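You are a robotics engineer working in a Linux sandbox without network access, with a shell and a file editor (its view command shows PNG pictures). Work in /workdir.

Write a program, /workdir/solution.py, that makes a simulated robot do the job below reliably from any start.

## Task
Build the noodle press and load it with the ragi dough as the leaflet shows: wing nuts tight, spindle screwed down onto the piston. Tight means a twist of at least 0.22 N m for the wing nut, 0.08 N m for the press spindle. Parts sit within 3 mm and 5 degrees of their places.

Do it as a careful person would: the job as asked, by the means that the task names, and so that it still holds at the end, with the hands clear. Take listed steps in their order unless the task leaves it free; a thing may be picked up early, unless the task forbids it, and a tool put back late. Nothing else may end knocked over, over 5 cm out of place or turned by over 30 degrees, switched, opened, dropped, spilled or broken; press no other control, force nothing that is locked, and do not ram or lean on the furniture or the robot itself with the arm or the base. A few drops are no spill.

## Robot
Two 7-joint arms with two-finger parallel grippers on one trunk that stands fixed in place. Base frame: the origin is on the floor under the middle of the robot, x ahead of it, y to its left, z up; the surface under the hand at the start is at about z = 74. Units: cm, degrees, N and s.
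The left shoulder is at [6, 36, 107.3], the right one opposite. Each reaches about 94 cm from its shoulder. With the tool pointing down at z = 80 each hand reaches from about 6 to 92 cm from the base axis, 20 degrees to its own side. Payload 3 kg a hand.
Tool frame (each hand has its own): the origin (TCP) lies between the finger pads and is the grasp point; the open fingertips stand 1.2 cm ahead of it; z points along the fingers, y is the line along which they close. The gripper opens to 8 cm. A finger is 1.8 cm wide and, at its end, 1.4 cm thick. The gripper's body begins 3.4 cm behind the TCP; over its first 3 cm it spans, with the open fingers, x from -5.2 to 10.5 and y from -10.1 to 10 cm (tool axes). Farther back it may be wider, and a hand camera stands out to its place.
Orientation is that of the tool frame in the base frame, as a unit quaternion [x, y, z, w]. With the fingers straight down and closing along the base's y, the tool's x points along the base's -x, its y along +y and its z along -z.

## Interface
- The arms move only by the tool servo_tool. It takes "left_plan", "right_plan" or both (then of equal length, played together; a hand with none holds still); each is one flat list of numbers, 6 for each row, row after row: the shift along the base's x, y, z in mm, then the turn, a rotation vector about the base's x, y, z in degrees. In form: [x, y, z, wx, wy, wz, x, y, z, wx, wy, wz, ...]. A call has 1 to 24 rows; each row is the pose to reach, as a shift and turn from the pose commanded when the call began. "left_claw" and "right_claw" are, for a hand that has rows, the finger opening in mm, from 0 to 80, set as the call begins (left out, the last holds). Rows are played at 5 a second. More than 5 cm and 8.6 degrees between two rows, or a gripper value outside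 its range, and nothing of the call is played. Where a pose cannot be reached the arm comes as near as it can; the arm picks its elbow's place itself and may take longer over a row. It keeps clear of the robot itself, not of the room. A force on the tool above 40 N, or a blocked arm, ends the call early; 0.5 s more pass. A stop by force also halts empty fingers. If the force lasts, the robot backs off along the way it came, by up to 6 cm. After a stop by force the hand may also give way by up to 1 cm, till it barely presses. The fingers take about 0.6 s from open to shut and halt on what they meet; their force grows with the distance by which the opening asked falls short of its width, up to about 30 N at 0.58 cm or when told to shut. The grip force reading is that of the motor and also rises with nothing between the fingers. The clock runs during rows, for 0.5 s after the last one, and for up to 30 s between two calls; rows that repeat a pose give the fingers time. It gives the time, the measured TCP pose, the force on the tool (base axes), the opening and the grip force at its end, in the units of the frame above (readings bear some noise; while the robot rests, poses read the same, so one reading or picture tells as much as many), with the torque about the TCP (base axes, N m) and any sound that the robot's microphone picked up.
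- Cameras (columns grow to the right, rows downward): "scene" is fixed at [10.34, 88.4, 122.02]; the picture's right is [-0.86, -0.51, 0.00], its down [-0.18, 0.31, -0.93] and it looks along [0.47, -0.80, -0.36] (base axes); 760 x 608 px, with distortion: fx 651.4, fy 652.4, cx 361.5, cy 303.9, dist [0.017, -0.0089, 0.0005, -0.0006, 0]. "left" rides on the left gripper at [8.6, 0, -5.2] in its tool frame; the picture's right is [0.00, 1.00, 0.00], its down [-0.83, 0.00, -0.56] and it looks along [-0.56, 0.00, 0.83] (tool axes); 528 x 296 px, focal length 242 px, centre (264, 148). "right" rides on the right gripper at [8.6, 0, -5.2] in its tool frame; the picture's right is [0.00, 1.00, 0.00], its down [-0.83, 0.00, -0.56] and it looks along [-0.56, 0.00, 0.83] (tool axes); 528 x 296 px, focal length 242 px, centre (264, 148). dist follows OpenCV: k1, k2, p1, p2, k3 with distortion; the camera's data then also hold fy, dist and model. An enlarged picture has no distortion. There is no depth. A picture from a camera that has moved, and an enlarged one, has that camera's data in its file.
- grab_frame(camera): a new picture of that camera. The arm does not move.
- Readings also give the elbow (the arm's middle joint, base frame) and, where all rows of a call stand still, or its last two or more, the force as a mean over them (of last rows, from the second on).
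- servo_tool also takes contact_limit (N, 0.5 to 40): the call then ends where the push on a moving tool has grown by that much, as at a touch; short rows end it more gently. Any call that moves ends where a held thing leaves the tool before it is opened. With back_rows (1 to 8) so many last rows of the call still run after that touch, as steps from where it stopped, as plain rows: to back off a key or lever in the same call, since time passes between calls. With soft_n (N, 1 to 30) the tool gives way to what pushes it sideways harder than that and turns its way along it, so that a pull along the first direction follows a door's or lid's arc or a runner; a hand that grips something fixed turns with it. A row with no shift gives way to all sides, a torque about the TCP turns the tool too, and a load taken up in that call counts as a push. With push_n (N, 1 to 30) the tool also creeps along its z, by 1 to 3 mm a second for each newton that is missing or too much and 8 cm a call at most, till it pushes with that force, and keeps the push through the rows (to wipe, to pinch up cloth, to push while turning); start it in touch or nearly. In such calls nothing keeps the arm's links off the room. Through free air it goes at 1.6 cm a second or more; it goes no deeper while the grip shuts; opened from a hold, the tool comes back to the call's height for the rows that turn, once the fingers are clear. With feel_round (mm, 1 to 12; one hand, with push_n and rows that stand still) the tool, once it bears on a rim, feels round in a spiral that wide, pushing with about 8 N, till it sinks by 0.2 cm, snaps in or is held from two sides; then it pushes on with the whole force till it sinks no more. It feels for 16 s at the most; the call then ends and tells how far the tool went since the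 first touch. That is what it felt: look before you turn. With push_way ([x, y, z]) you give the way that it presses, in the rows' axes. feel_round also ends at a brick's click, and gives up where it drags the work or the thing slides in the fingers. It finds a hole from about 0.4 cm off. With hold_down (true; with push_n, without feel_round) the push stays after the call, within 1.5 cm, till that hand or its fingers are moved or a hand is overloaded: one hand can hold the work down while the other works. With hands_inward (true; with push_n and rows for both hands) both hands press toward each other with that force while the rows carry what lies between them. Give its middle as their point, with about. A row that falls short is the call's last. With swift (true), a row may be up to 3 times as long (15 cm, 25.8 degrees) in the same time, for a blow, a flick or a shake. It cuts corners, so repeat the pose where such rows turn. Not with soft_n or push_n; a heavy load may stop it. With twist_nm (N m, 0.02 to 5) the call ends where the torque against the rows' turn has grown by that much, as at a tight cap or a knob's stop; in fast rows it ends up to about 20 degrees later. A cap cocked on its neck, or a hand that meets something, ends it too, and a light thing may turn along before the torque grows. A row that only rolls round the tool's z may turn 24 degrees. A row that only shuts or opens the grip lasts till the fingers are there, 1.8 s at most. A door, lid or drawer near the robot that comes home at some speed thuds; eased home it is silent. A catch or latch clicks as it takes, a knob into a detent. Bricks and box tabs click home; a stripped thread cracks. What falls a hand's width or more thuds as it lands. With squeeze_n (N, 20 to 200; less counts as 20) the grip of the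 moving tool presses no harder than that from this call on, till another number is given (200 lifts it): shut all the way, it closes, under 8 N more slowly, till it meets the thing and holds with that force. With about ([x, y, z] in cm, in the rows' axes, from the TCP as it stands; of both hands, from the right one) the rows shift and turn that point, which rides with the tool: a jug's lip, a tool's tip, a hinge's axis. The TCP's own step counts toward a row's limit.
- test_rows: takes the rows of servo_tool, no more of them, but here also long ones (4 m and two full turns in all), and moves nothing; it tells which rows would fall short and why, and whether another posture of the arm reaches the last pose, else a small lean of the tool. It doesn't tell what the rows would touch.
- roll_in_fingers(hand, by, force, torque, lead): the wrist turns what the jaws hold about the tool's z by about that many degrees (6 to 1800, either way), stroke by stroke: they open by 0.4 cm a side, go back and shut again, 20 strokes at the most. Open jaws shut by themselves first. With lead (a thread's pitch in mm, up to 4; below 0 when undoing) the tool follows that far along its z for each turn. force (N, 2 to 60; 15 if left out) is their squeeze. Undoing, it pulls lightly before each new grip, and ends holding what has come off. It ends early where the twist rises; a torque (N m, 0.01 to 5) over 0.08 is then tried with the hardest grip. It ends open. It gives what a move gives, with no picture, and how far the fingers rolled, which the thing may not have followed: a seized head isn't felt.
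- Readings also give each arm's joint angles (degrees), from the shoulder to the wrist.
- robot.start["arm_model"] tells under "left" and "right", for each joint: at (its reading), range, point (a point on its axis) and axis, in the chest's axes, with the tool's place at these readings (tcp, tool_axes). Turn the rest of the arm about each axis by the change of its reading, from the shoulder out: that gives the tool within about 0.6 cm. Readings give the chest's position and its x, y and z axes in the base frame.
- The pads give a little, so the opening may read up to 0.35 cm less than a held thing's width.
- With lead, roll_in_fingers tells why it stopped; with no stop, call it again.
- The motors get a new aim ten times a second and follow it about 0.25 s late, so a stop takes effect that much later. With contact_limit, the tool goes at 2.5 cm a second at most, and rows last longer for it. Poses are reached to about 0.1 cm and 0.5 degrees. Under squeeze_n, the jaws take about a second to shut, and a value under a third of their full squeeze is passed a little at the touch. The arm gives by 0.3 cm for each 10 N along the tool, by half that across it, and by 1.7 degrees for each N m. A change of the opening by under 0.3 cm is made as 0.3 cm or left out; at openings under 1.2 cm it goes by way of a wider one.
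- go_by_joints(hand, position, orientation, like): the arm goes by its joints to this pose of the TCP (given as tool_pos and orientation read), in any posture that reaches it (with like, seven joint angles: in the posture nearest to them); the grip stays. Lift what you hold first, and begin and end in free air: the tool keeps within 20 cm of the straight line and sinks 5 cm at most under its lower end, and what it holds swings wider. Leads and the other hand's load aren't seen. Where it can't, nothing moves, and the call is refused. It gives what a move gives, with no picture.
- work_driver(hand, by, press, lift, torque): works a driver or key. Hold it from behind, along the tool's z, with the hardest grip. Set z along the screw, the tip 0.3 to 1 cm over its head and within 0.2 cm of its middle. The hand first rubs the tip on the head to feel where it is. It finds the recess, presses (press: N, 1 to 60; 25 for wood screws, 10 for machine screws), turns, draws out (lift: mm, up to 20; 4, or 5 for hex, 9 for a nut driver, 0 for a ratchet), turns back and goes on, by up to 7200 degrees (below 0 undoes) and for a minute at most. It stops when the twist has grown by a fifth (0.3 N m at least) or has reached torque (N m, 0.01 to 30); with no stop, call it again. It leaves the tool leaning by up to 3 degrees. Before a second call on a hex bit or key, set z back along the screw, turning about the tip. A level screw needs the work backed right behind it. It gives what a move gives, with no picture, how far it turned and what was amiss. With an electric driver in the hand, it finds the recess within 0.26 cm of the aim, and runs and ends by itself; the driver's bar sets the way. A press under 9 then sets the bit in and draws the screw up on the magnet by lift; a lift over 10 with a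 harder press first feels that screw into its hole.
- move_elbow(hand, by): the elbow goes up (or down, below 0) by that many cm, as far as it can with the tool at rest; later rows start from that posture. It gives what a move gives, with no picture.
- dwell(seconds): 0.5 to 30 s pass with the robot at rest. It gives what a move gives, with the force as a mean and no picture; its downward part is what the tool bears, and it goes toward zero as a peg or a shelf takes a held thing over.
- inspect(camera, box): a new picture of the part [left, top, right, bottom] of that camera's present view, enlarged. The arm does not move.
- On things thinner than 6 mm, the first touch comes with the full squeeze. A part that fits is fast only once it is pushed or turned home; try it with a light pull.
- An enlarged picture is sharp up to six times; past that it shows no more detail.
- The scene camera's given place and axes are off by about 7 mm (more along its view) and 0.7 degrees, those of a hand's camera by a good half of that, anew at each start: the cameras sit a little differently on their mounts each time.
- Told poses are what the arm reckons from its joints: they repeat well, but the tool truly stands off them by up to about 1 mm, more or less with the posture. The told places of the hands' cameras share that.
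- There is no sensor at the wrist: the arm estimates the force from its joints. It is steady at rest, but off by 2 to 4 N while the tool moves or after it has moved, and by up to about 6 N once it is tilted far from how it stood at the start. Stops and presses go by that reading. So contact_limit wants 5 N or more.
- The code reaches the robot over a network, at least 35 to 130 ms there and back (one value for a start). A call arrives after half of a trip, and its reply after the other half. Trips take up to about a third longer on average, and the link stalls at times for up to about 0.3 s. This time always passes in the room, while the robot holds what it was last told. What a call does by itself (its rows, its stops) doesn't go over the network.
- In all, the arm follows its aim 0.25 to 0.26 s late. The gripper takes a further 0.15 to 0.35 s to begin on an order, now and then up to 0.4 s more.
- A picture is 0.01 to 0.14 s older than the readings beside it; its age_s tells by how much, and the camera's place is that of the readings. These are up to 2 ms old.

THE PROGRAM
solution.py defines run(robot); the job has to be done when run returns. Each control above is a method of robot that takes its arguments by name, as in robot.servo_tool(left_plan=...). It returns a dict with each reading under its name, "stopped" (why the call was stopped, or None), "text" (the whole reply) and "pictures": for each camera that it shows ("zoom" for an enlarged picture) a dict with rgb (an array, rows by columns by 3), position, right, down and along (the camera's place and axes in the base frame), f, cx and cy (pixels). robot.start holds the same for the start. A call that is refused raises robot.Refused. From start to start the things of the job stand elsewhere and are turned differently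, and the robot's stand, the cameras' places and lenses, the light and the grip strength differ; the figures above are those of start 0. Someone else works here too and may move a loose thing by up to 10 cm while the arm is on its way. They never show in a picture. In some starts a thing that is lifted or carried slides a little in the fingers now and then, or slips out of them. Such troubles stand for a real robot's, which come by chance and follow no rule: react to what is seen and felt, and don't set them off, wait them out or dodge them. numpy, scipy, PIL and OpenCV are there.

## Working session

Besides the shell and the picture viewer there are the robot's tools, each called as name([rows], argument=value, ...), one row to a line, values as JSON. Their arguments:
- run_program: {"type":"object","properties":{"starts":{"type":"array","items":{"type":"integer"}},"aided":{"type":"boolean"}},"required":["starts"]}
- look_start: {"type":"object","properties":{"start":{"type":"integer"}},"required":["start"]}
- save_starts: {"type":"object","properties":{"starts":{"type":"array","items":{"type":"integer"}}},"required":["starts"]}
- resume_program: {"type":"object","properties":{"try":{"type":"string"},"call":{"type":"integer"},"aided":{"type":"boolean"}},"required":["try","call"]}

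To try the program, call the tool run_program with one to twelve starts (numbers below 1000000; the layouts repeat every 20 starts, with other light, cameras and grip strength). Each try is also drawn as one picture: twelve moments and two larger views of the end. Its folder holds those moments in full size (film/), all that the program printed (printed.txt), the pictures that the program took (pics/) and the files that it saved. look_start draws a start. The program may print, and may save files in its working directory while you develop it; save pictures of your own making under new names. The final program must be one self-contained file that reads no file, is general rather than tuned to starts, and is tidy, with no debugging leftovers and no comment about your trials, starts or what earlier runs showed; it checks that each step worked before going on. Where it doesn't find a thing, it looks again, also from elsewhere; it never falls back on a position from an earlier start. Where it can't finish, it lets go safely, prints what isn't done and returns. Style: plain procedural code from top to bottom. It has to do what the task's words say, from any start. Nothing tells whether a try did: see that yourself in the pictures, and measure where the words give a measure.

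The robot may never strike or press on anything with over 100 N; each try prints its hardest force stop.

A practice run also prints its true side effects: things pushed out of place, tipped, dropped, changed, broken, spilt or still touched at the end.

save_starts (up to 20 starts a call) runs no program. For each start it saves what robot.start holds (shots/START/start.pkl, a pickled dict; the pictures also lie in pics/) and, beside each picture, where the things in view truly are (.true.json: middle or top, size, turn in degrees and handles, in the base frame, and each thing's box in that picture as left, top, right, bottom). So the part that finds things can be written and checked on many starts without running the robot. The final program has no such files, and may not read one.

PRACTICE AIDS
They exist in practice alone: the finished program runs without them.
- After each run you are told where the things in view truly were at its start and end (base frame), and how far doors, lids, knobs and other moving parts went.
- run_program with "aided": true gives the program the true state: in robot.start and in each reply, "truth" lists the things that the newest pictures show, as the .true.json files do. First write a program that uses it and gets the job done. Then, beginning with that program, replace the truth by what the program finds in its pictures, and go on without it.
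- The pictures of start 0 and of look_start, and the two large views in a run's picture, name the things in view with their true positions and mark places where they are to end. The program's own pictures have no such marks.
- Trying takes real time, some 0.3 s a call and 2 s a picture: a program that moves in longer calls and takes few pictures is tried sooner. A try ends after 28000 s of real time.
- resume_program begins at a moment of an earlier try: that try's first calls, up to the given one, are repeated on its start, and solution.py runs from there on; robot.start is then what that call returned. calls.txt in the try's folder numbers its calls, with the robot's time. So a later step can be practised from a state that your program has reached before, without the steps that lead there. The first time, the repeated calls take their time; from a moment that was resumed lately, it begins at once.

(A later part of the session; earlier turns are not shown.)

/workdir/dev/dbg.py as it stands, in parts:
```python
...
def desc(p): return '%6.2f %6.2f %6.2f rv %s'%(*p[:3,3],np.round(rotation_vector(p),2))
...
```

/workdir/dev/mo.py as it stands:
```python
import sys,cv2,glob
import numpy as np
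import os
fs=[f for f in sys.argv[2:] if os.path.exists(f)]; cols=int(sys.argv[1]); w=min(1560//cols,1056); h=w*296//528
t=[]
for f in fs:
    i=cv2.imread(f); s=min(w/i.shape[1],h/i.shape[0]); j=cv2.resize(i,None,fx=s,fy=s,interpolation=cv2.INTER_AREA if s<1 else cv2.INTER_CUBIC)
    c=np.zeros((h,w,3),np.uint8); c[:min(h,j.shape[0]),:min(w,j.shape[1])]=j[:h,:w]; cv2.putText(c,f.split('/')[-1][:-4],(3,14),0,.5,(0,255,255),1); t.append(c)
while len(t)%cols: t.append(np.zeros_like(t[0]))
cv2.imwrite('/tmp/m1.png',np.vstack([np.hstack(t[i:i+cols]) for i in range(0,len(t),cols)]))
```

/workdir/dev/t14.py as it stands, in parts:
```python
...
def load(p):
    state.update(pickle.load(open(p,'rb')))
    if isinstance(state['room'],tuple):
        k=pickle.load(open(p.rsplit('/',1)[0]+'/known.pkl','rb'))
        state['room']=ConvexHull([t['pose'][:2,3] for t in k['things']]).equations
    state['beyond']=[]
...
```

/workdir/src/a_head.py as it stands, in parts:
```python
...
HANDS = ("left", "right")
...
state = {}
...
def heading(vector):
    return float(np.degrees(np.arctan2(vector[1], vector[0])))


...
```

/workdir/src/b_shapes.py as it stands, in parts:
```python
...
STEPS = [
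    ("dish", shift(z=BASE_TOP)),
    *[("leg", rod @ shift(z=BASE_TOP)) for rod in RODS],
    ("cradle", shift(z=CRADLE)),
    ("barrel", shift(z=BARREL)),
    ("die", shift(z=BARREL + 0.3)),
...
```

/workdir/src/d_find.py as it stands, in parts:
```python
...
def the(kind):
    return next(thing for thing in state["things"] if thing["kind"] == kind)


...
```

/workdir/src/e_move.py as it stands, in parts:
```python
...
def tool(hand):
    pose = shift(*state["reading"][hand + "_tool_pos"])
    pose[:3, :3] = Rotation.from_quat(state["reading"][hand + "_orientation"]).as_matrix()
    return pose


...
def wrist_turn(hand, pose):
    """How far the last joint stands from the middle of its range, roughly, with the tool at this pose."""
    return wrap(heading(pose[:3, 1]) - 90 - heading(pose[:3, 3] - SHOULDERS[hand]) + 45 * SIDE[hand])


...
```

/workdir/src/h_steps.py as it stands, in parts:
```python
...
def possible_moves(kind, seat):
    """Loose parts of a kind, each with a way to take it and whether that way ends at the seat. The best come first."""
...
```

```bash
cd /workdir && cat src/b_shapes.py src/c_fit.py; cat dev/dbg.py
```

```text
# ---------------------------------------------------------------- shapes

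def solid_of(outline, profile, holes=(), at=np.eye(4), creases=(0, -1), spacing=0.15):
    """A convex solid: an anticlockwise outline, scaled at each (height, scale) of a profile.

    It is kept as face planes and as points along its edges, each with the edge's direction, the
    normals of the two faces that meet there and whether it is a crease, which shows even where
    it is no outline. Holes are (x, y, radius) and count only as edges on the two end faces.
    """
    outline = np.asarray(outline, float)
    rings = [np.c_[outline * scale, np.full(len(outline), height)] for height, scale in profile]
    walls = [unit(np.cross(np.roll(low, -1, 0) - low, high - low)) for low, high in zip(rings, rings[1:])]
    up = np.tile([0.0, 0, 1], (len(outline), 1))
    runs = []
    for i, (ring, below, above) in enumerate(zip(rings, [-up, *walls], [*walls, up])):
        faces = (above, below) if i else (below, above)
        runs.append((ring, np.roll(ring, -1, 0), *faces, i in creases or i - len(rings) in creases))
    for low, high, wall in zip(rings, rings[1:], walls):
        runs.append((low, high, np.roll(wall, 1, 0), wall, False))
    for x, y, radius in holes:
        rim = circle(radius, x, y)
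        for (height, _), side in ((profile[0], -1), (profile[-1], 1)):
            ring, face = np.c_[rim, np.full(len(rim), height)], np.tile([0.0, 0, side], (len(rim), 1))
            runs.append((ring, np.roll(ring, -1, 0), face, face, True))
    edges = []
    for starts, ends, faces, others, crease in runs:
        counts = np.maximum(1, np.round(np.linalg.norm(ends - starts, axis=1) / spacing)).astype(int)
        which = np.repeat(np.arange(len(starts)), counts)
        parts = np.concatenate([(np.arange(count) + 0.5) / count for count in counts])[:, None]
        vectors = [v[which] @ at[:3, :3].T for v in (unit(ends - starts), faces, others)]
        edges.append(np.c_[apply(at, starts[which] + (ends - starts)[which] * parts), *vectors, np.full(len(which), crease)])
    planes = np.vstack([*(np.c_[wall, -(wall * ring).sum(1)] for wall, ring in zip(walls, rings)),
                        [0, 0, 1, -profile[-1][0]], [0, 0, -1, profile[0][0]]])
    return {"edges": np.vstack(edges), "planes": planes @ inverse(at), "corners": apply(at, np.vstack(rings))}


def circle(radius, x=0.0, y=0.0):
    angles = np.linspace(0, 2 * np.pi, int(np.clip(radius * 20, 28, 72)), endpoint=False)
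    return np.c_[np.cos(angles), np.sin(angles)] * radius / np.cos(angles[1] / 2) ** 0.5 + [x, y]


def lathe(*profile, hole=0.0, **more):
    """A round solid through the given (radius, height) points."""
    first = profile[0][0]
    return solid_of(circle(first), [(z, r / first) for r, z in profile], [(0, 0, hole)] if hole else (), **more)


def drum(radius, bottom, top, **more):
    return lathe((radius, bottom), (radius, top), **more)


def slab(outline, bottom, top, **more):
    return solid_of(outline, [(bottom, 1), (top, 1)], **more)


def box(xs, ys, zs, **more):
    return slab([(xs[0], ys[0]), (xs[1], ys[0]), (xs[1], ys[1]), (xs[0], ys[1])], *zs, **more)


def gap_to(solid, points):
    """How far the points lie outside a solid; below zero inside."""
    return (points @ solid["planes"][:, :3].T + solid["planes"][:, 3]).max(1)


def shape(*solids):
    """Joins solids, leaving out the edges that lie in or on another one of them."""
    edges = []
    for solid in solids:
        own = solid["edges"]
        inward = own[:, :3] - 0.03 * own[:, 6:9] + 0.03 * own[:, 9:12]
        keep = np.ones(len(own), bool)
        for other in solids:
            if other is not solid:
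                keep &= gap_to(other, inward) > 0
        edges.append(own[keep])
    corners = np.vstack([solid["corners"] for solid in solids])
    middle = (corners.min(0) + corners.max(0)) / 2
    return {"solids": solids, "edges": np.vstack(edges), "middle": middle,
            "radius": float(np.linalg.norm(corners - middle, axis=1).max())}


def three_arms(inner):
    angles = np.linspace(-np.pi / 2, np.pi / 2, 25)
    tip = np.c_[ROD_CIRCLE + 1.3 * np.cos(angles), 1.3 * np.sin(angles)]
    outline = np.vstack([[inner, -1.3], tip, [inner, 1.3]])
    return [slab(outline, 0, PLATE, holes=[(ROD_CIRCLE, 0, 0.44)], at=turn(z=a)) for a in (0, 120, 240)]


ROD_CIRCLE = 6.8
ROD_TOP = 15.92
BASE_TOP = 1.74
LEG = 5.5
SLEEVE = 6.2
PLATE = 0.8
FLANGE = 1.15
SPINDLE_BAR = 7.55
SOCKET = 0.8
RODS = [turn(z=a) @ shift(ROD_CIRCLE) for a in (0, 120, 240)]
CRADLE = BASE_TOP + LEG
BARREL = CRADLE + PLATE - FLANGE
MOUTH = BARREL + 6.0
HEAD = CRADLE + PLATE + SLEEVE

# The steps of the leaflet: each part and its place in the frame of the press base.
STEPS = [
    ("dish", shift(z=BASE_TOP)),
    *[("leg", rod @ shift(z=BASE_TOP)) for rod in RODS],
    ("cradle", shift(z=CRADLE)),
    ("barrel", shift(z=BARREL)),
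    ("die", shift(z=BARREL + 0.3)),
    ("dough", shift(z=BARREL + 0.55)),
    ("piston", shift(z=BARREL + 3.6)),
    *[("sleeve", rod @ shift(z=CRADLE + PLATE)) for rod in RODS],
    ("head plate", shift(z=HEAD)),
    *[("wing nut", rod @ shift(z=HEAD + PLATE)) for rod in RODS],
    ("spindle", shift(z=BARREL + 6.8)),
]
FILLING = ("die", "dough", "piston")
# The height at which each part first meets the press, and the lowest to which the tool can follow it.
ENTRY = {"dish": 2.2, "barrel": CRADLE + PLATE, "spindle": HEAD + 2.0, **dict.fromkeys(FILLING, MOUTH),
         **dict.fromkeys(("leg", "cradle", "sleeve", "head plate", "wing nut"), ROD_TOP)}
LOWEST = {**dict.fromkeys(("leg", "cradle"), ROD_TOP - 3.0), **dict.fromkeys(FILLING, MOUTH + 1.35)}

WING = [(0.6, 0.35), (0.9, 0.35), (1.42, 0.48), (1.98, 1.3), (2.07, 1.55), (1.97, 2.05), (1.68, 2.19),
        (1.18, 1.97), (0.6, 0.96)]

DISC = shape(lathe((8.77, -0.04), (8.77, 1.47), (8.57, BASE_TOP), creases=()), drum(4.6, BASE_TOP, 2.18, hole=4.34))
POSTS = shape(*[lathe((0.4, BASE_TOP), (0.4, ROD_TOP - 1.05), (0.4, ROD_TOP - 0.17), (0.3, ROD_TOP),
                      at=rod, creases=(1, -1), spacing=0.25) for rod in RODS])
SHAPES = {
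    "base": shape(*DISC["solids"], *POSTS["solids"]),
    "leg": shape(drum(1.15, 0, LEG, hole=0.44)),
    "dish": shape(lathe((3.85, 0), (4.98, 2.37), hole=4.68)),
    "cradle": shape(drum(4.0, 0, PLATE, hole=2.81), *three_arms(3.5)),
    "barrel": shape(drum(2.73, 0, 6.0, hole=2.55), drum(3.21, FLANGE, 1.56)),
    "die": shape(drum(2.36, 0.07, 1.15, hole=2.21)),
    "dough": shape(lathe((1.7, 0), (1.92, 0.3), (1.92, 2.77), (1.65, 3.1), creases=())),
    "piston": shape(drum(2.34, 0.1, 0.92), drum(0.78, 0.92, 3.14)),
    "sleeve": shape(drum(0.9, 0, SLEEVE, hole=0.44)),
    "head plate": shape(drum(2.6, 0, PLATE), drum(1.7, PLATE, 2.0, hole=0.73), *three_arms(2.0)),
    "wing nut": shape(drum(0.88, 0, 1.12, hole=0.4),
                      *[slab(WING, -0.15, 0.15, at=turn(z=a) @ turn(x=90)) for a in (0, 180)]),
    "spindle": shape(drum(0.7, 0, 6.6, creases=()), drum(0.98, 6.6, 8.4),
                     drum(0.67, -4.0, 4.0, at=shift(z=SPINDLE_BAR) @ turn(y=90))),
    "saucer": shape(lathe((2.6, 0), (4.2, 0.7))),
    "pad": shape(drum(3.9, 0, 1.4)),
    "block": shape(drum(3.15, 0, 4.05, hole=0.8)),
    "leaflet": shape(box((0, 0.3), (-21, 21), (0, 29.7), at=shift(z=0.2) @ turn(y=27.5), spacing=0.6)),
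}
PINCHED_DOUGH = shape(solid_of(circle(1.92) * [1, 0.94], [(0, 0.89), (0.3, 1), (2.77, 1), (3.1, 0.86)], creases=()))
BARREL_WALL = shape(*[box((2.57, 2.73), (-0.36, 0.36), (0, 6.0), at=turn(z=a), spacing=5) for a in range(0, 360, 15)])


def middle_of(kind, pose):
    return apply(pose, SHAPES[kind]["middle"])


def filled(form):
    """Points all over the surface of a shape."""
    corners = np.vstack([solid["corners"] for solid in form["solids"]])
    cell = float(np.clip(form["radius"] / 16, 0.4, 1.0))
    axes = [np.arange(low, high + cell, cell) for low, high in zip(corners.min(0), corners.max(0))]
    grid = np.stack(np.meshgrid(*axes), -1).reshape(-1, 3)
    points = [corners, form["edges"][:, :3]]
    for solid in form["solids"]:
        gaps = grid @ solid["planes"][:, :3].T + solid["planes"][:, 3]
        near = np.abs(gaps.max(1)) < cell / 2
        faces = solid["planes"][gaps[near].argmax(1), :3]
        flat = grid[near] - faces * gaps[near].max(1)[:, None]
        points.append(flat[gap_to(solid, flat) < 0.01])
    points = np.vstack(points)
    return points[np.unique(np.round(points / 0.3), axis=0, return_index=True)[1]]


CLOUDS = {kind: filled(form) for kind, form in SHAPES.items()}


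def beam(section, low, high, axis):
    """A convex section, given in the other two axes in their turn, drawn out along the x or the y axis."""
    frame = np.eye(4)
    frame[:3, :3] = np.roll(np.eye(3), -1 - axis, 1)
    return slab(section, low, high, at=frame, spacing=5)


# The gripper without its fingers, in the tool frame: body, side box, camera, stalk, flange and plug.
HAND_BODY = [
    beam([(-11, -3.1), (-6, -2.6), (-3.4, -1.8), (-3.4, 1.8), (-6, 2.6), (-11, 3.1)], -10.2, 10.2, 1),
    box((-5.2, 0), (-1.6, 1.6), (-8.3, -4.5), spacing=5),
    box((7.9, 10.9), (-1.3, 1.3), (-8.0, -4.3), spacing=5),
    beam([(-10, 2), (-8, 2), (-5.5, 9), (-7.5, 9)], -0.7, 0.7, 1),
    box((-3.6, 3.6), (-8.8, 0), (-15.5, -11), spacing=5),
    box((-2, 2), (0, 10.5), (-13, -8), spacing=5),
    drum(4.5, -22, -11, spacing=5),
]
HAND_CORNERS = np.vstack([solid["corners"] for solid in HAND_BODY])
FINGER = [(0, -3.7), (2.6, -3.7), (2.6, -2.5), (1.4, 1.2), (0, 1.2)]


def fingers(gap, margin=0.0):
    section = np.array(FINGER) + [gap / 2, 0] + margin * np.array([(-1, 0), (1, 0), (1, 0), (1, 1), (-1, 1)])
    return [beam(side, -0.95 - margin, 0.95 + margin, 0) for side in (section, section[::-1] * [-1, 1])]


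# ---------------------------------------------------------------- fitting shapes to pictures

TINT = 1.0


def prepared(raw, hand):
    """A picture with its camera's told pose and a smoothed, logarithmic copy to look for edges in."""
    told = shift(*raw["position"])
    told[:3, :3] = Rotation.from_matrix(np.array([raw["right"], raw["down"], raw["along"]]).T).as_matrix()
    smooth = cv2.GaussianBlur(np.log(raw["rgb"].astype(np.float32) + 25), (0, 0), 1.0)
    smooth += TINT * (smooth - smooth.mean(2, keepdims=True))
    grain = float(np.median(np.linalg.norm(smooth[:, 2:] - smooth[:, :-2], axis=2))) / 2
    return {"hand": hand, "told": told, "rgb": raw["rgb"], "smooth": smooth, "faint": max(0.008, 3 * grain),
            "f": raw["f"], "centre": np.array([raw["cx"], raw["cy"]]), "blockers": []}


def camera(picture):
    return picture["told"] @ state["mount"][picture["hand"]]


def project(picture, points):
    """The pixels and depths of points."""
    local = apply(inverse(camera(picture)), points)
    depth = np.maximum(local[..., 2:], 0.5)
    return picture["centre"] + picture["f"] * local[..., :2] / depth, depth[..., 0]


def in_frame(picture, pixels, border=3):
    height, width = picture["rgb"].shape[:2]
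    return ((pixels > border) & (pixels < [width - border, height - border])).all(-1)


def sample(image, pixels):
    pixels = (pixels - 0.5).astype(np.float32)
    return cv2.remap(image, pixels[..., 0], pixels[..., 1], cv2.INTER_LINEAR, borderMode=cv2.BORDER_REPLICATE)


def hidden(form, pose, eye, points, shrink):
    """Which of the points a shape hides from the eye."""
    eye, points = apply(inverse(pose), eye), apply(inverse(pose), points)
    rays = unit(points - eye)
    offset = form["middle"] - eye
    near = np.flatnonzero(offset @ offset - (rays @ offset) ** 2 < (form["radius"] + 0.3) ** 2)
    result = np.zeros(len(points), bool)
    for solid in form["solids"] if len(near) else ():
        planes = solid["planes"]
        start = planes[:, :3] @ eye + planes[:, 3] + shrink
        end = points[near] @ planes[:, :3].T + planes[:, 3] + shrink
        crossing = start / np.where(np.abs(start - end) < 1e-9, 1e-9, start - end)
        enters = np.where(start > 0, np.where(end > 0, 2.0, crossing), 0.0).max(1)
        leaves = np.where((start <= 0) & (end > 0), crossing, 1.0).min(1)
        result[near[enters < leaves]] = True
    return result


def outline_of(form, eye):
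    """The edge points of a shape that show from an eye, given in the shape's own frame."""
    edges = form["edges"]
    toward = eye - edges[:, :3]
    first, second = (edges[:, 6:9] * toward).sum(1) > 0, (edges[:, 9:12] * toward).sum(1) > 0
    edges = edges[(first != second) | (first & second & (edges[:, 12] > 0))]
    return edges[~hidden(form, np.eye(4), eye, edges[:, :3], 0.025)]


def visible_edges(picture, form, pose, blockers=()):
    """The edge points of a shape that a picture can show, and their directions, in the base frame."""
    eye = camera(picture)[:3, 3]
    edges = outline_of(form, apply(inverse(pose), eye))
    points, directions = apply(pose, edges[:, :3]), edges[:, 3:6] @ pose[:3, :3].T
    keep = in_frame(picture, project(picture, points)[0])
    for other, other_pose in [*picture["blockers"], *blockers]:
        if keep.any():
            keep[keep] = ~hidden(other, other_pose, eye, points[keep], 0.025)
    return points[keep], directions[keep]


def edge_normals(picture, points, directions):
    pixels, depth = project(picture, points)
    along = unit(project(picture, points + 0.01 * directions)[0] - pixels)
    return pixels, depth, along, np.c_[-along[:, 1], along[:, 0]]


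def match_edges(picture, points, directions, reach):
    """Looks across each expected edge for a real one, no farther than reach.

    Gives for each point the way across the edge in space, how far the real edge lies that way,
    whether there is one, and the size of a pixel there.
    """
    pixels, depth, along, across = edge_normals(picture, points, directions)
    pixel = depth / picture["f"]
    span = max(2.5, reach / np.median(pixel))
    steps = np.arange(-span - 1, span + 1.01, 0.5)
    lines = pixels[:, None] + across[:, None] * steps[:, None]
    before, middle, after = (sample(picture["smooth"], lines + k * along[:, None]) for k in (-1.5, 0, 1.5))
    profile = (before + middle + after) / 3
    slope = np.linalg.norm(profile[:, 2:] - profile[:, :-2], axis=2)
    drift = np.linalg.norm(after - before, axis=2)[:, 2:-2] / 3
    strength, steps = slope[:, 1:-1], steps[2:-2]
    peaks = (strength >= slope[:, 2:]) & (strength > slope[:, :-2]) & (strength > picture["faint"])
    peaks &= drift < 0.5 * strength
    merit = np.where(peaks, np.sqrt(np.minimum(strength, 0.1)) * np.exp(-(steps / span) ** 2), 0)
    best, rows = merit.argmax(1), np.arange(len(points))
    a, b, c = (slope[rows, best + k] for k in range(3))
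    offset = steps[best] + np.clip(0.25 * (a - c) / np.minimum(a - 2 * b + c, -1e-9), -0.25, 0.25)
    ray = (pixels - picture["centre"]) / picture["f"]
    way = np.c_[across, -(across * ray).sum(1)] @ camera(picture)[:3, :3].T
    return way, offset * pixel, merit.max(1) > 0, pixel


def edge_equations(picture, form, pose, reach, blockers=()):
    """Weighted equations way * movement = offset for the edge points of a shape in one picture."""
    points, directions = visible_edges(picture, form, pose, blockers)
    if len(points) < 8:
        return np.zeros((0, 3)), np.zeros((0, 3)), np.zeros(0), np.zeros(0), np.zeros(0, bool)
    way, offset, found, pixel = match_edges(picture, points, directions, reach)
    noise = 0.015 + 0.4 * pixel
    weight = found / (1 + (offset / np.maximum(0.4 * reach, noise)) ** 2) ** 2 / noise ** 2
    return points, way, offset, weight * min(1.0, 40 / len(points)), found & (np.abs(offset) < 0.04 + pixel)


def rigid_rows(points, way, frame):
    """How a small shift and turn (in degrees) of a frame moves points along their ways."""
    axes = frame[:3, :3]
    return np.c_[way @ axes, np.radians(np.cross(points - frame[:3, 3], way) @ axes)]


def moved(pose, frame, step):
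    return frame @ shift(*step[:3]) @ turn(*step[3:]) @ inverse(frame) @ pose


def fit(pictures, form, guess, freedom, reach=0.4, frame=None, blockers=()):
    """Fits a shape to pictures. Gives its pose and the share of its edges that were matched.

    Freedom is how far the guess may be off along and about the axes of the frame.
    """
    frame = shift(*guess[:3, 3]) if frame is None else frame
    prior = np.diag(1 / np.square(freedom))
    total, matched = np.zeros(6), []
    for share in (1, 1, 0.6, 0.6, 0.35, 0.2, 0.1):
        pose = moved(guess, frame, total)
        normal, pull, matched = prior.copy(), -prior @ total, []
        for picture in pictures:
            points, way, offset, weight, good = edge_equations(picture, form, pose, reach * share, blockers)
            rows = rigid_rows(points, way, frame @ shift(*total[:3]))
            normal += rows.T @ (rows * weight[:, None])
            pull += rows.T @ (offset * weight)
            matched.extend(good)
        if len(matched) < 20:
            return guess, 0.0
        total += np.linalg.solve(normal, pull)
    return moved(guess, frame, total), float(np.mean(matched))


def share_of(result):
    return result[1]


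def best_shift(pictures, form, pose, shifts, step):
    """Tries a shape at these shifts of a pose. Gives the best pose and the contrast across its edges there."""
    contrast, count = np.zeros(len(shifts)), np.zeros(len(shifts))
    for picture in pictures:
        edges = outline_of(form, apply(inverse(pose), camera(picture)[:3, 3]))
        edges = edges[::1 + len(edges) // 200]
        for other, other_pose in picture["blockers"]:
            edges = edges[~hidden(other, other_pose, camera(picture)[:3, 3], apply(pose, edges[:, :3]), 0.025)]
        if len(edges) < 8:
            continue
        points = apply(pose, edges[:, :3])
        _, depth, _, across = edge_normals(picture, points, edges[:, 3:6] @ pose[:3, :3].T)
        pixels = project(picture, points + shifts[:, None])[0]
        width = max(1.0, 0.7 * step * picture["f"] / float(np.median(depth)))
        smooth = cv2.GaussianBlur(picture["smooth"], (0, 0), 0.5 * width)
        change = np.linalg.norm(sample(smooth, pixels + width * across) - sample(smooth, pixels - width * across), axis=2)
        shown = in_frame(picture, pixels)
        contrast += (shown * change / (change + 0.1)).sum(1)
        count += shown.sum(1)
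    score = contrast / (count + 0.2 * count.max() + 1)
    return shift(*shifts[score.argmax()]) @ pose, float(score.max())


def slid(pictures, form, pose, reach):
    """The pose, shifted level by up to reach to where the pictures' edges match the shape's best."""
    line = np.linspace(-reach, reach, 25)
    return best_shift(pictures, form, pose, np.array([(x, y, 0) for x in line for y in line]), reach / 12)[0]


def calibrate(hand, sightings):
    """Finds how a hand's camera sits on its mount, from (picture, fitted pose) pairs of the press base.

    Each picture may be off by a small shift of its own, as the arm's posture errs. Gives the base's pose.
    """
    count = 12 + 3 * len(sightings)
    prior = np.diag(1 / np.square([0.6, 0.6, 0.6, 0.4, 0.4, 0.4, 2, 2, 0.1, 0.05, 0.05, 10] + [0.04] * (count - 12)))
    first = sightings[0][1]
    frame = shift(first[0, 3], first[1, 3], state["table"])
    guess = frame @ turn(z=heading(first[:3, 0]))
    matches = [edge_equations(picture, SHAPES["base"], pose, 0.05) for picture, pose in sightings]
    total = np.zeros(count)
    for _ in range(4):
        mount = shift(*total[:3]) @ turn(*total[3:6])
        normal, pull = prior.copy(), -prior @ total
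        for i, ((picture, pose), (points, way, offset, weight, _)) in enumerate(zip(sightings, matches)):
            own = slice(12 + 3 * i, 15 + 3 * i)
            base = shift(*total[own]) @ moved(guess, frame, total[6:12])
            base = base @ turn(z=120 * round(rotation_vector(inverse(base) @ pose)[2] / 120))
            expected = apply(camera(picture) @ inverse(picture["told"] @ mount) @ base @ inverse(pose), points)
            rows = np.zeros((len(points), count))
            rows[:, :6] = -rigid_rows(points, way, camera(picture))
            rows[:, 6:12] = rigid_rows(points, way, frame)
            rows[:, own] = way
            normal += rows.T @ (rows * weight[:, None])
            pull += rows.T @ ((offset - (way * (expected - points)).sum(1)) * weight)
        total += np.linalg.solve(normal, pull)
    state["mount"][hand] = shift(*total[:3]) @ turn(*total[3:6])
    return moved(guess, frame, total[6:12])


import pickle,time,sys,os
np.set_printoptions(precision=2,suppress=True,linewidth=200)
_log=[]
def trace(*a):
    with open('trace.txt','a') as f: print('[%d %.0f]'%(state.get('calls',0),state['reading']['clock']),*a,file=f)
def desc(p): return '%6.2f %6.2f %6.2f rv %s'%(*p[:3,3],np.round(rotation_vector(p),2))
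_command=command
def command(name,**k):
    r=_command(name,**k); state['calls']=state.get('calls',0)+1
    if r.get('stopped'): trace('STOP',r['stopped'][:100])
    e=extra(r)
    if name not in('inspect','grab_frame') and e and 'every row is' not in e: trace('   >',name,e[:200])
    return r
def extra(r):
    return ' | '.join(l for l in r['text'].split('\n') if l and not l.startswith(('stopped in','left_','right_','left j','right j','chest','clock','truth')))
def show(h,tag=''):
    r=state['reading']; p=tool(h)
    trace(tag,'p',p[:3,3],'rv',rotation_vector(p@np.diag([-1.,1,-1,1])),'F',r[h+'_ft_force'],'Tz',r[h+'_wrist_torque'][2],'gap',r[h+'_finger_gap'],r[h+'_finger_force'])
def save(name):
    pickle.dump({k:v for k,v in state.items() if k not in('robot','lens')},open(name+'.pkl','wb')); trace('saved',name,'at call',state['calls'])
def restore(robot,path):
    state.update(pickle.load(open(path,'rb'))); state['robot']=robot
    state['lens']={h:dict(rgb=np.zeros((296,528,3)),f=241.9,cx=264,cy=148) for h in HANDS}
    if os.path.exists(os.path.dirname(path)+'/pics/000_left.json'):
        import json
        for h in HANDS: state['lens'][h]['f']=json.load(open(os.path.dirname(path)+f'/pics/000_{h}.json'))['f']
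def overlay(pic,items,name,blockers=()):
    im=cv2.resize(pic['rgb'][:,:,::-1],None,fx=2,fy=2,interpolation=cv2.INTER_CUBIC).copy()
    for form,pose in items:
        P,_,_,_,good=edge_equations(pic,form,pose,0.05,[b for b in [*items,*blockers] if b[1] is not pose])
        for u,g in zip(project(pic,P)[0],good):
            cv2.circle(im,(int((u[0]*2-.5)*16),int((u[1]*2-.5)*16)),14,(0,255,0) if g else (0,0,255),-1,cv2.LINE_AA,4)
    cv2.imwrite('o%04d_%s.jpg'%(state['calls'],name.replace(' ','_')),im)
NAMES={'press base':'base','steel noodle dish':'dish','barrel cradle':'cradle','head plate':'head plate','press barrel':'barrel','noodle die':'die','ragi dough':'dough','brass piston':'piston','black press leg':'leg','steel press sleeve':'sleeve','wing nut':'wing nut','press spindle':'spindle'}
_command2=command
def command(name,**k):
    r=_command2(name,**k)
    if r.get('truth'): state['truth']=r['truth']
    return r
def true_error(kind,pose,frame):
    if 'truth' not in state: return ''
    mid=apply(pose,SHAPES[kind]['middle'])
    ts=[t for t in state['truth'] if NAMES.get(t.get('name'))==kind]
    if not ts: return 'no truth'
    t=min(ts,key=lambda t:np.linalg.norm(t['centre']-mid))
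    return 'TRUE err %s in tool %s tilt %s/%.1f'%((t['centre']-mid)@frame[:3,:3],apply(inverse(frame),t['centre']),t.get('tilt'),lean(pose))

_look_for=look_for
def look_for(thing):
    near=thing['pose'][:3,3].copy()
    r=_look_for(thing)
    trace('LOOKED',thing['kind'],r,'near',near,'est',apply(thing['pose'],SHAPES[thing['kind']]['middle']),'%.0f'%lean(thing['pose']),[(t['centre'],t.get('tilt')) for t in state.get('truth',[]) if NAMES.get(t.get('name'))==thing['kind']])
    return r

_command3=command
def command(name,**k):
    r=_command3(name,**k)
    seen=state.setdefault('seen',{})
    for t in r.get('truth') or []:
        key=t.get('id') or t.get('name'); c=np.array(t['centre'])
        old=seen.setdefault(key,[])
        if not any(np.linalg.norm(c-o)<1.0 for o in old):
            held=state.get('held')
            n=COUNTS.get(NAMES.get(t.get('name')),1)
            if len(old)>=n and not (held and held['kind']==NAMES.get(t.get('name'))) and not (state['things'] and np.linalg.norm(c[:2]-the('base')['pose'][:2,3])<8): trace('MOVED',key,c,t.get('tilt'),'was',old[:3])
            old.append(c)
    return r
```

```bash
cd /workdir && grep -n "=====" runs/032_start0/trace.txt | tail -3; awk '/===== 14/{f=1} f' runs/032_start0/trace.txt | head -12 | cut -c1-300; echo; awk '/===== 13/{f=1} f' runs/032_start6/trace.txt | cut -c1-260 | head -70; ls runs/032_start6 | tail -30
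```

```text
163:[373 543] ===== 11 sleeve
176:[397 571] ===== 12 head plate
193:[425 609] ===== 13 wing nut

[418 598] ===== 13 wing nut
[418 598] relay wing nut left cost -0.37 lean 18 tool 23>50 width 4.1 [50.94 -1.58 76.1 ]
[423 604] sight wing nut  -0.16   0.03  -0.03 rv [ 0.13  0.36 -0.19] 0.94
[425 607] sight wing nut   0.02   0.04   0.07 rv [ 0.24 -0.15 -0.33] 0.95
[439 631] spot find wing nut [ 50.86 -21.8   74.84] lean 90 0.77
[439 631] spot find wing nut [ 38.54 -10.06  75.06] lean 0 0.29
[439 631] spot find wing nut [ 50.49 -20.4   74.83] lean 90 0.28
[439 631] LOOKED wing nut True near [ 50.86 -22.99  74.85] est [ 50.86 -21.8   74.84] 90 [([50.9, -21.8, 74.9], 90), ([39.9, -9.3, 74.9], 90)]
[439 631] relay wing nut left cost -0.36 lean 18 tool 23>49 width 4.1 [50.94 -1.57 76.1 ]
[446 647] sight wing nut  -0.09   0.05  -0.04 rv [ 0.21 -0.08  0.24] 0.93
[448 650] sight wing nut   0.00   0.11   0.14 rv [ 0.43  0.1  -0.58] 0.93
[462 674] spot find wing nut [ 50.31 -20.33  74.87] lean 90 0.30
[462 674] spot find wing nut [ 49.16 -21.4   75.07] lean 0 0.28
[462 674] spot find wing nut [ 38.27 -10.2   75.06] lean 0 0.24
[488 708] elbow [-0.11, 49.4, 136.51] [  4.42  35.24 139.95]
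[489 710]    > move_elbow left hand out of reach, approached as far as the arm can: row 1
[512 730] spot find wing nut [ 50.44 -20.37  74.89] lean 90 0.33
[512 730] spot find wing nut [19.42 25.9  74.86] lean 90 0.28
[512 730] spot find wing nut [18.67  7.35 75.07] lean 0 0.26
[525 763] spot find wing nut [ 50.38 -20.33  74.81] lean 90 0.29
[525 763] spot find wing nut [ 38.44 -10.28  74.94] lean 0 0.27
[525 763] spot find wing nut [ 49.15 -21.25  75.01] lean 0 0.26
[537 785] spot find wing nut [32.42 14.28 75.02] lean 0 0.21
[537 785] spot find wing nut [34.47 11.12 75.14] lean 0 0.09
[537 785] spot find wing nut [37.88 31.53 75.09] lean 0 0.03
[537 785] spot find_leaning wing nut [49.89 22.36 86.21] lean 7 0.31
[537 785] spot find_leaning wing nut [49.15 17.68 86.4 ] lean 33 0.25
[537 785] spot find_leaning wing nut [51.7  14.23 89.19] lean 75 0.19
[586 844] spot find wing nut [68.45  8.48 74.85] lean 90 0.30
[586 844] spot find wing nut [18.76 14.4  75.12] lean 0 0.27
[586 844] spot find wing nut [39.14 -7.97 74.85] lean 90 0.20
[598 875] spot find wing nut [68.42 17.45 75.08] lean 0 0.29
[598 875] spot find wing nut [68.43  8.15 74.91] lean 90 0.23
[598 875] spot find wing nut [79.18  8.5  74.86] lean 90 0.15
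[598 875] spot find_leaning wing nut [69.53 19.04 75.02] lean 68 0.41
[598 875] spot find_leaning wing nut [56.1  19.51 92.21] lean 55 0.27
[598 875] spot find_leaning wing nut [54.9  20.44 90.29] lean 32 0.23
[648 938] spot find wing nut [23.66 19.32 74.83] lean 90 0.28
[648 938] spot find wing nut [19.33 17.01 74.87] lean 90 0.24
[648 938] spot find wing nut [18.69  0.21 75.1 ] lean 0 0.23
[648 938] LOOKED wing nut False near [ 50.83 -22.98  74.84] est [ 50.94 -21.89  74.84] 90 [([50.9, -21.8, 74.9], 90), ([39.9, -9.3, 74.9], 90)]
o0383_press.jpg
o0392_seated_sleeve.jpg
o0397_sight_head_plate.jpg
o0399_sight_head_plate.jpg
o0402_held_head_plate.jpg
o0404_held_head_plate.jpg
o0409_held_head_plate.jpg
o0411_press.jpg
o0418_seated_head_plate.jpg
o0423_sight_wing_nut.jpg
o0425_sight_wing_nut.jpg
o0446_sight_wing_nut.jpg
o0448_sight_wing_nut.jpg
pics
printed.txt
s00.pkl
s01.pkl
s02.pkl
s03.pkl
s04.pkl
s05.pkl
s06.pkl
s07.pkl
s08.pkl
s09.pkl
s10.pkl
s11.pkl
s12.pkl
solution.py
trace.txt
```

```bash
cd /workdir && cat dev/t14.py; cat dev/sum.sh; cat build.sh; cat dev/lib.py; nproc; free -g
```

```text
exec(open('dev/lib.py').read())
import copy
quiet=[]
def trace(*a): quiet.append(' '.join(map(str,a)))
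def load(p):
    state.update(pickle.load(open(p,'rb')))
    if isinstance(state['room'],tuple):
        k=pickle.load(open(p.rsplit('/',1)[0]+'/known.pkl','rb'))
        state['room']=ConvexHull([t['pose'][:2,3] for t in k['things']]).equations
    state['beyond']=[]
def chain_of(kind,seat,only=None):
    for n in range(4):
        best=next((it for it in possible_moves(kind,seat) if it[1]),None)
        if best is None: return None
        th,(hand,start,end,width),direct=best
        if direct: return n
        grip=inverse(start)@th['pose']; pose=end@grip
        pose=stood(pose) if lean(pose)<45 else pose
        th['pose']=rested(kind,pose,middle_of(kind,pose)[:2])
    return None
if __name__=='__main__':
    rng=np.random.default_rng(int(sys.argv[1]))
    load('runs/031_start1/s14.pkl'); t=time.time(); print(chain_of('wing nut',the('base')['pose']@STEPS[15][1]),time.time()-t,quiet); 
    for trial in range(int(sys.argv[2])):
        quiet.clear()
        run_=rng.choice(['031_start2','031_start1','031_start2','028_start7'])
        i=int(rng.choice([3,5,7,8,11,11,15,15,16]))
        if i==16: run_='031_start2'
        load(f'runs/{run_}/s{i-1:02d}.pkl'); kind,place=STEPS[i]
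        th=[t for t in state['things'] if t['kind']==kind and 'place' not in t][0]
        base=the('base')['pose']
        while True:
            p=base[:2,3]+rng.uniform(-25,25,2)
            pose=shift(*p,74)@turn(z=rng.uniform(0,360))@RESTS[kind][0 if kind=='wing nut' else -1][0]
            if outside(p)<3 and cKDTree(cloud_of(others_than(th))).query(apply(pose,CLOUDS[kind]))[0].min()>0.25 and np.linalg.norm(p-base[:2,3])>9: break
        th['pose']=pose; t=time.time()
        n=chain_of(kind,base@place)
        print(run_[-6:],kind,p.round(0),'r %.1f'%np.linalg.norm(p-base[:2,3]),'near %.1f'%cKDTree(cloud_of(others_than(th))).query(apply(pose,CLOUDS[kind]))[0].min(),'->',n,'%.1fs'%(time.time()-t),'|'.join(q.split('[')[0][6+len(kind):] for q in quiet))
#!/bin/bash
# usage: sum.sh RUN
for d in /workdir/runs/$1_start*; do echo "-- $(basename $d): $(grep -c . $d/trace.txt) lines; $(grep '=====' $d/trace.txt | tail -1)"
grep -h "MOVED\|LOOKED\|left the tool\|\] short\|stuck\|heard\|DROP\|look_for_press\|row's line" $d/trace.txt | sed 's/; the commanded.*//; s/stopped in //' | cut -c1-${2:-170} | head -${3:-12}; done
#!/bin/bash
cd /workdir; cat src/*.py dev/dbg.py $1 > solution.py; python -c "compile(open('solution.py').read(),'s','exec')"
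import sys,glob,pickle,json,time
import numpy as np
np.set_printoptions(precision=3,suppress=True,linewidth=200)
for _f in sorted(glob.glob('/workdir/src/*.py')): exec(compile(open(_f).read(),_f,'exec'))
state['mount']={h:np.eye(4) for h in HANDS}; state['table']=74.0; state['things']=[]
def overlay(pic,form,pose,blockers=(),scale=1,im=None,col=None):
    if im is None: im=cv2.resize(pic['rgb'][:,:,::-1],None,fx=scale,fy=scale,interpolation=cv2.INTER_CUBIC).copy()
    P,_,_,_,good=edge_equations(pic,form,pose,0.05,blockers)
    for u,g in zip(project(pic,P)[0],good):
        cv2.circle(im,(int((u[0]*scale-.5)*16),int((u[1]*scale-.5)*16)),10,col or ((0,255,0) if g else (0,0,255)),-1,cv2.LINE_AA,4)
    return im
def mosaic(ims,cols,out='/tmp/m1.png',size=None):
    if size is None: size=(max(i.shape[1] for i in ims),max(i.shape[0] for i in ims))
    t=[]
    for i in ims:
        s=min(size[0]/i.shape[1],size[1]/i.shape[0])
        j=cv2.resize(i,None,fx=s,fy=s,interpolation=cv2.INTER_AREA if s<1 else cv2.INTER_CUBIC) if s!=1 else i
        c=np.zeros((size[1],size[0],3),np.uint8); c[:min(j.shape[0],size[1]),:min(j.shape[1],size[0])]=j[:size[1],:size[0]]; t.append(c)
    while len(t)%cols: t.append(np.zeros_like(t[0]))
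    cv2.imwrite(out,np.vstack([np.hstack(t[i:i+cols]) for i in range(0,len(t),cols)]))
def desc(p): return '%6.2f %6.2f %6.2f rv %s'%(*p[:3,3],np.round(rotation_vector(p),2))
NAMES={'press base':'base','steel noodle dish':'dish','barrel cradle':'cradle','head plate':'head plate','press barrel':'barrel','noodle die':'die','ragi dough':'dough','brass piston':'piston','black press leg':'leg','steel press sleeve':'sleeve','wing nut':'wing nut'}
import cv2
def loadpic(path,hand):
    d=json.load(open(path+'.json')); d['rgb']=cv2.imread(path+'.png')[:,:,::-1].copy(); return prepared(d,hand)
def trace(*a): print(*a)
2
               total        used        free      shared  buff/cache   available
Mem:               3           0           3           0           0           3
Swap:              0           0           0
```

```bash
cd /workdir && sed -n 185,200p runs/032_start0/trace.txt | cut -c1-300; echo ...; sed -n 200,260p runs/032_start0/trace.txt | grep -c relay; cat runs/032_start0/printed.txt; grep -n "" runs/032_start6/calls.txt | sed -n 418,430p | cut -c1-250; python dev/mo.py 2 runs/032_start6/o0423_sight_wing_nut.jpg runs/032_start6/o0425_sight_wing_nut.jpg runs/032_start6/o0448_sight_wing_nut.jpg runs/032_start6/o0418_seated_head_plate.jpg; grep "head plate" runs/032_start6/trace.txt | tail -8 | cut -c1-250
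```

```text
[416 595] press  -0.01  -0.02  -0.01 rv [0.01 0.01 0.34] 0.71
[417 596] err [0.09 0.03 0.41] [ 0.43 -0.22 -0.13]
[418 599] STOP stopped in row 11 (left hand): the force on the tool changed by as much as was asked; the commanded 
[419 600] stuck -1.15 p [61.8   4.19 90.99] rv [  0.71   0.12 -48.41] F [-3.3, 0.8, 5.7] Tz 0.05 gap 3.22 30.2
[420 604] wiggle 0.06 -0.26 p [61.82  4.17 90.73] rv [  0.12   0.47 -48.31] F [-3.7, -0.7, -4.2] Tz 0.08 gap 3.22 29.8
[422 606] down 0.02 p [61.82  4.2  90.53] rv [  0.12   0.24 -48.31] F [-0.7, -1.1, -3.9] Tz 0.04 gap 3.22 29.8
[425 609] seated head plate   0.13   0.00  -0.01 rv [ 0.24  0.26 -0.32] 0.90
[425 609] saved s12 at call 425
[425 609] ===== 13 wing nut
[425 609] relay wing nut right cost -0.01 lean 26 tool 13>51 width 4.1 [46.25 -6.81 76.11]
[427 615]    > test_rows right hand would fall short: row 4, 5, 6 (row 4: joint 7 at its end (1 is at the shoulder); short by 2.6 cm and 35.0 degrees; another posture of the arm reaches the last pose)
[427 615] relay wing nut right cost 1.40 lean 90 tool 0>0 width 4.1 [46.06 -6.87 75.3 ]
[429 615]    > test_rows right hand would fall short: row 6, 7, 8 (row 6: joint 7 at its end (1 is at the shoulder); short by 4.0 cm and 61.0 degrees; another posture of the arm reaches the last pose)
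[429 615] relay wing nut right cost 1.40 lean 90 tool 0>0 width 4.1 [46.08 -7.18 75.3 ]
[431 615]    > test_rows right hand would fall short: row 7, 8, 9 (row 7: joint 7 at its end (1 is at the shoulder); short by 1.0 cm and 24.0 degrees; another posture of the arm reaches the last pose)
[431 615] relay wing nut right cost 1.40 lean 90 tool 0>0 width 4.1 [53.56 21.63 75.3 ]
...
17
Not done: wing nut, wing nut, wing nut, spindle
418:418 597.8 s inspect
419:419 598.5 s test_rows
420:420 598.6 s test_rows
421:421 602.6 s servo_tool
422:422 604.2 s servo_tool
423:423 604.3 s inspect
424:424 606.9 s servo_tool
425:425 607.0 s inspect
426:426 612.1 s servo_tool
427:427 614.3 s servo_tool
428:428 618.1 s servo_tool
429:429 619.1 s servo_tool
430:430 619.2 s inspect
[86 120] head plate  51.53  64.12  73.93 rv [-0.03  0.02 39.25] 0.93
[392 564] ===== 12 head plate
[397 570] sight head plate   0.02   0.03  -0.00 rv [ 0.02  0.   -0.17] 0.96
[399 573] sight head plate   0.01   0.01   0.07 rv [ 0.   -0.04 -0.04] 0.96
[402 577] held head plate   0.02  -0.10  -0.02 rv [0.26 0.17 0.38] 0.92 gap 3.35 TRUE err [ 2.97  0.78 -0.03] in tool [1.35 1.21 1.15] tilt 0/0.2
[404 578] held head plate   0.01   0.01  -0.01 rv [-0.13 -0.07 -0.07] 0.94 gap 3.35 TRUE err [ 2.96  0.75 -0.05] in tool [1.35 1.19 1.12] tilt 0/0.2
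[409 588] held head plate   0.01   0.00  -0.03 rv [-0.05  0.39 -0.06] 0.92 gap 3.35 TRUE err [ 2.97  0.76 -0.05] in tool [1.38 1.21 1.1 ] tilt 0/0.7
[418 598] seated head plate   0.08  -0.06   0.08 rv [-0.02 -1.22 -0.88] 0.87
```

View /tmp/m1.png

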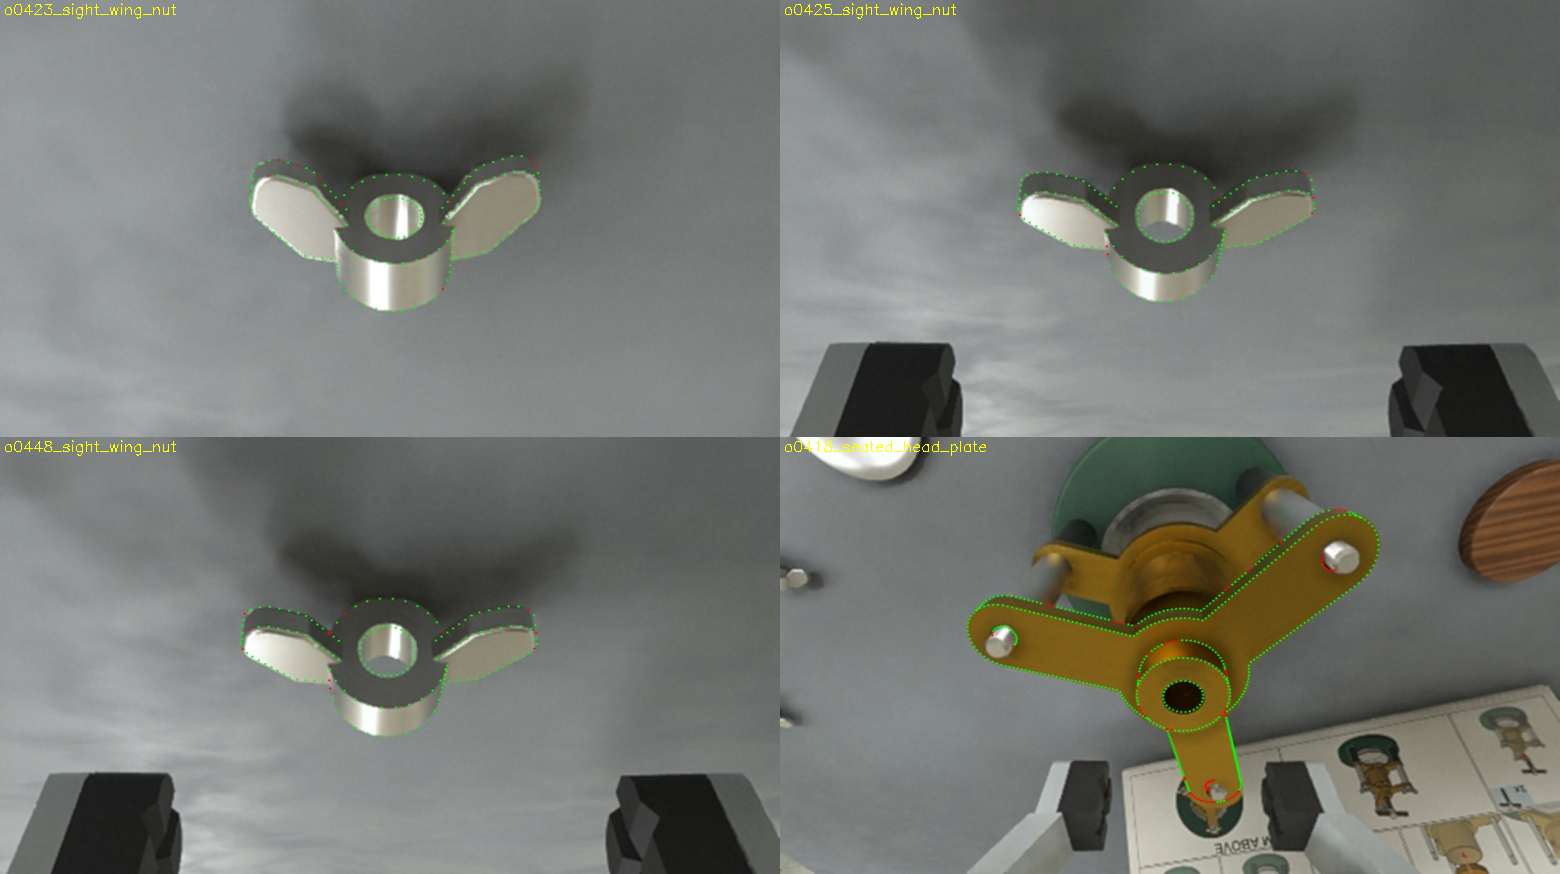

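```bash
cd /workdir && sed -n '/===== 12/,/===== 13/p' runs/032_start6/trace.txt | cut -c1-220; cat > /tmp/a.py <<'E'
exec(open('dev/t14.py').read().split("if __name__")[0])
load('runs/032_start0/s12.pkl')
r=state['reading']
for h in HANDS: print(h,r[h+'_joint angles'],desc(tool(h)),wrist_turn(h,tool(h)))
print(state['working'])
for t in state['things']: print(t['kind'],desc(t['pose']),'%.0f'%heading(t['pose'][:3,2]))
seat=the('base')['pose']@STEPS[13][1]
best=next(it for it in possible_moves('wing nut',seat) if it[1])
h,s,e,w=best[1]
print(h,desc(s),wrist_turn(h,s),desc(e),wrist_turn(h,e),quiet)
E
python /tmp/a.py; grep -n "test_rows" runs/032_start0/calls.txt | tail -45 | head -5
```

```text
[392 564] ===== 12 head plate
[397 570] sight head plate   0.02   0.03  -0.00 rv [ 0.02  0.   -0.17] 0.96
[399 573] sight head plate   0.01   0.01   0.07 rv [ 0.   -0.04 -0.04] 0.96
[401 577] gripped p [51.63 64.13 76.14] rv [ 0.    0.46 23.54] F [-2.6, -2.7, 2.8] Tz 0.11 gap 3.35 44.5
[402 577] held head plate   0.02  -0.10  -0.02 rv [0.26 0.17 0.38] 0.92 gap 3.35 TRUE err [ 2.97  0.78 -0.03] in tool [1.35 1.21 1.15] tilt 0/0.2
[404 578] held head plate   0.01   0.01  -0.01 rv [-0.13 -0.07 -0.07] 0.94 gap 3.35 TRUE err [ 2.96  0.75 -0.05] in tool [1.35 1.19 1.12] tilt 0/0.2
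[406 586] elbow [14.9, 44.31, 137.61] [ 10.48  34.18 139.64]
[407 587]    > move_elbow left hand out of reach, approached as far as the arm can: row 1
[409 588] held head plate   0.01   0.00  -0.03 rv [-0.05  0.39 -0.06] 0.92 gap 3.35 TRUE err [ 2.97  0.76 -0.05] in tool [1.38 1.21 1.1 ] tilt 0/0.7
[411 588] press  -0.02   0.01  -0.03 rv [-0.01  0.01  0.29] 0.74
[412 590] err [ 0.06 -0.09  0.45] [ 0.31  0.19 -0.66]
[413 593] STOP stopped in row 11 (left hand): the force on the tool changed by as much as was asked; the commanded 
[415 595] down 0.14 p [46.58 19.47 90.61] rv [  0.8    0.   -15.06] F [-0.5, -2.0, 0.2] Tz 0.14 gap 3.33 44.5
[418 598] seated head plate   0.08  -0.06   0.08 rv [-0.02 -1.22 -0.88] 0.87
[418 598] saved s12 at call 418
[418 598] ===== 13 wing nut
left [9.1, 25.6, 22.9, 104.2, -12.3, 52.9, -10.9]  61.80   4.18  94.87 rv [ -73.56 -164.03   -0.18] 26.384843684915523
right [17.5, -66.4, -43.2, 143.6, -39.2, 94.4, 13.1]  27.99 -59.95 113.96 rv [ -30.77 -177.23    0.36] -17.254081522113864
left
base  61.49   4.43  74.08 rv [0.   0.   6.38] 0
leaflet  85.57  -2.81  74.02 rv [ 0.03 -0.36  3.02] -174
cradle  61.49   4.43  81.32 rv [0.   0.   6.38] 0
pad  69.36  23.12  74.00 rv [0. 0. 0.] 0
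head plate  61.49   4.43  88.32 rv [0.   0.   6.38] 0
dish  61.49   4.43  75.82 rv [0.   0.   6.38] 0
spindle  58.05  34.33  74.85 rv [  0.01  -0.29 139.86] -107
block  58.05  34.33  74.00 rv [0. 0. 0.] 0
barrel  61.49   4.43  80.97 rv [0.   0.   6.38] 0
dough  61.49   4.43  81.52 rv [0.   0.   6.38] 0
saucer  50.93 -19.38  74.00 rv [0. 0. 0.] 0
piston  61.49   4.43  84.57 rv [0.   0.   6.38] 0
die  61.49   4.43  81.27 rv [0.   0.   6.38] 0
leg  58.76  -1.80  75.82 rv [  -0.     -0.   -113.62] 0
leg  68.24   5.19  75.82 rv [0.   0.   6.38] 0
leg  57.45   9.91  75.82 rv [  0.     0.   126.38] 0
sleeve  58.76  -1.80  82.12 rv [  -0.     -0.   -113.62] 0
sleeve  68.24   5.19  82.12 rv [0.   0.   6.38] 0
sleeve  57.45   9.91  82.12 rv [  0.     0.   126.38] 0
wing nut  47.76   4.58  75.05 rv [ 85.54 -36.02 -41.16] -139
wing nut  75.82 -28.13  74.92 rv [68.13 71.15 72.51] 3
wing nut  69.34 -11.77  74.95 rv [89.19 16.28 16.93] -69
right  77.43 -28.04  75.53 rv [178.39   5.22 -20.33] 131.9917130859816  46.25  -6.81  76.11 rv [142.41 -47.17  67.52] 62.40385809429438 ['relay wing nut right cost -0.01 lean 26 tool 13>51 width 4.1 [46.25  -6.814 76.107]']
350:350 510.6 s test_rows
351:351 510.8 s test_rows
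374:374 543.4 s test_rows
375:375 543.5 s test_rows
398:398 571.7 s test_rows
```

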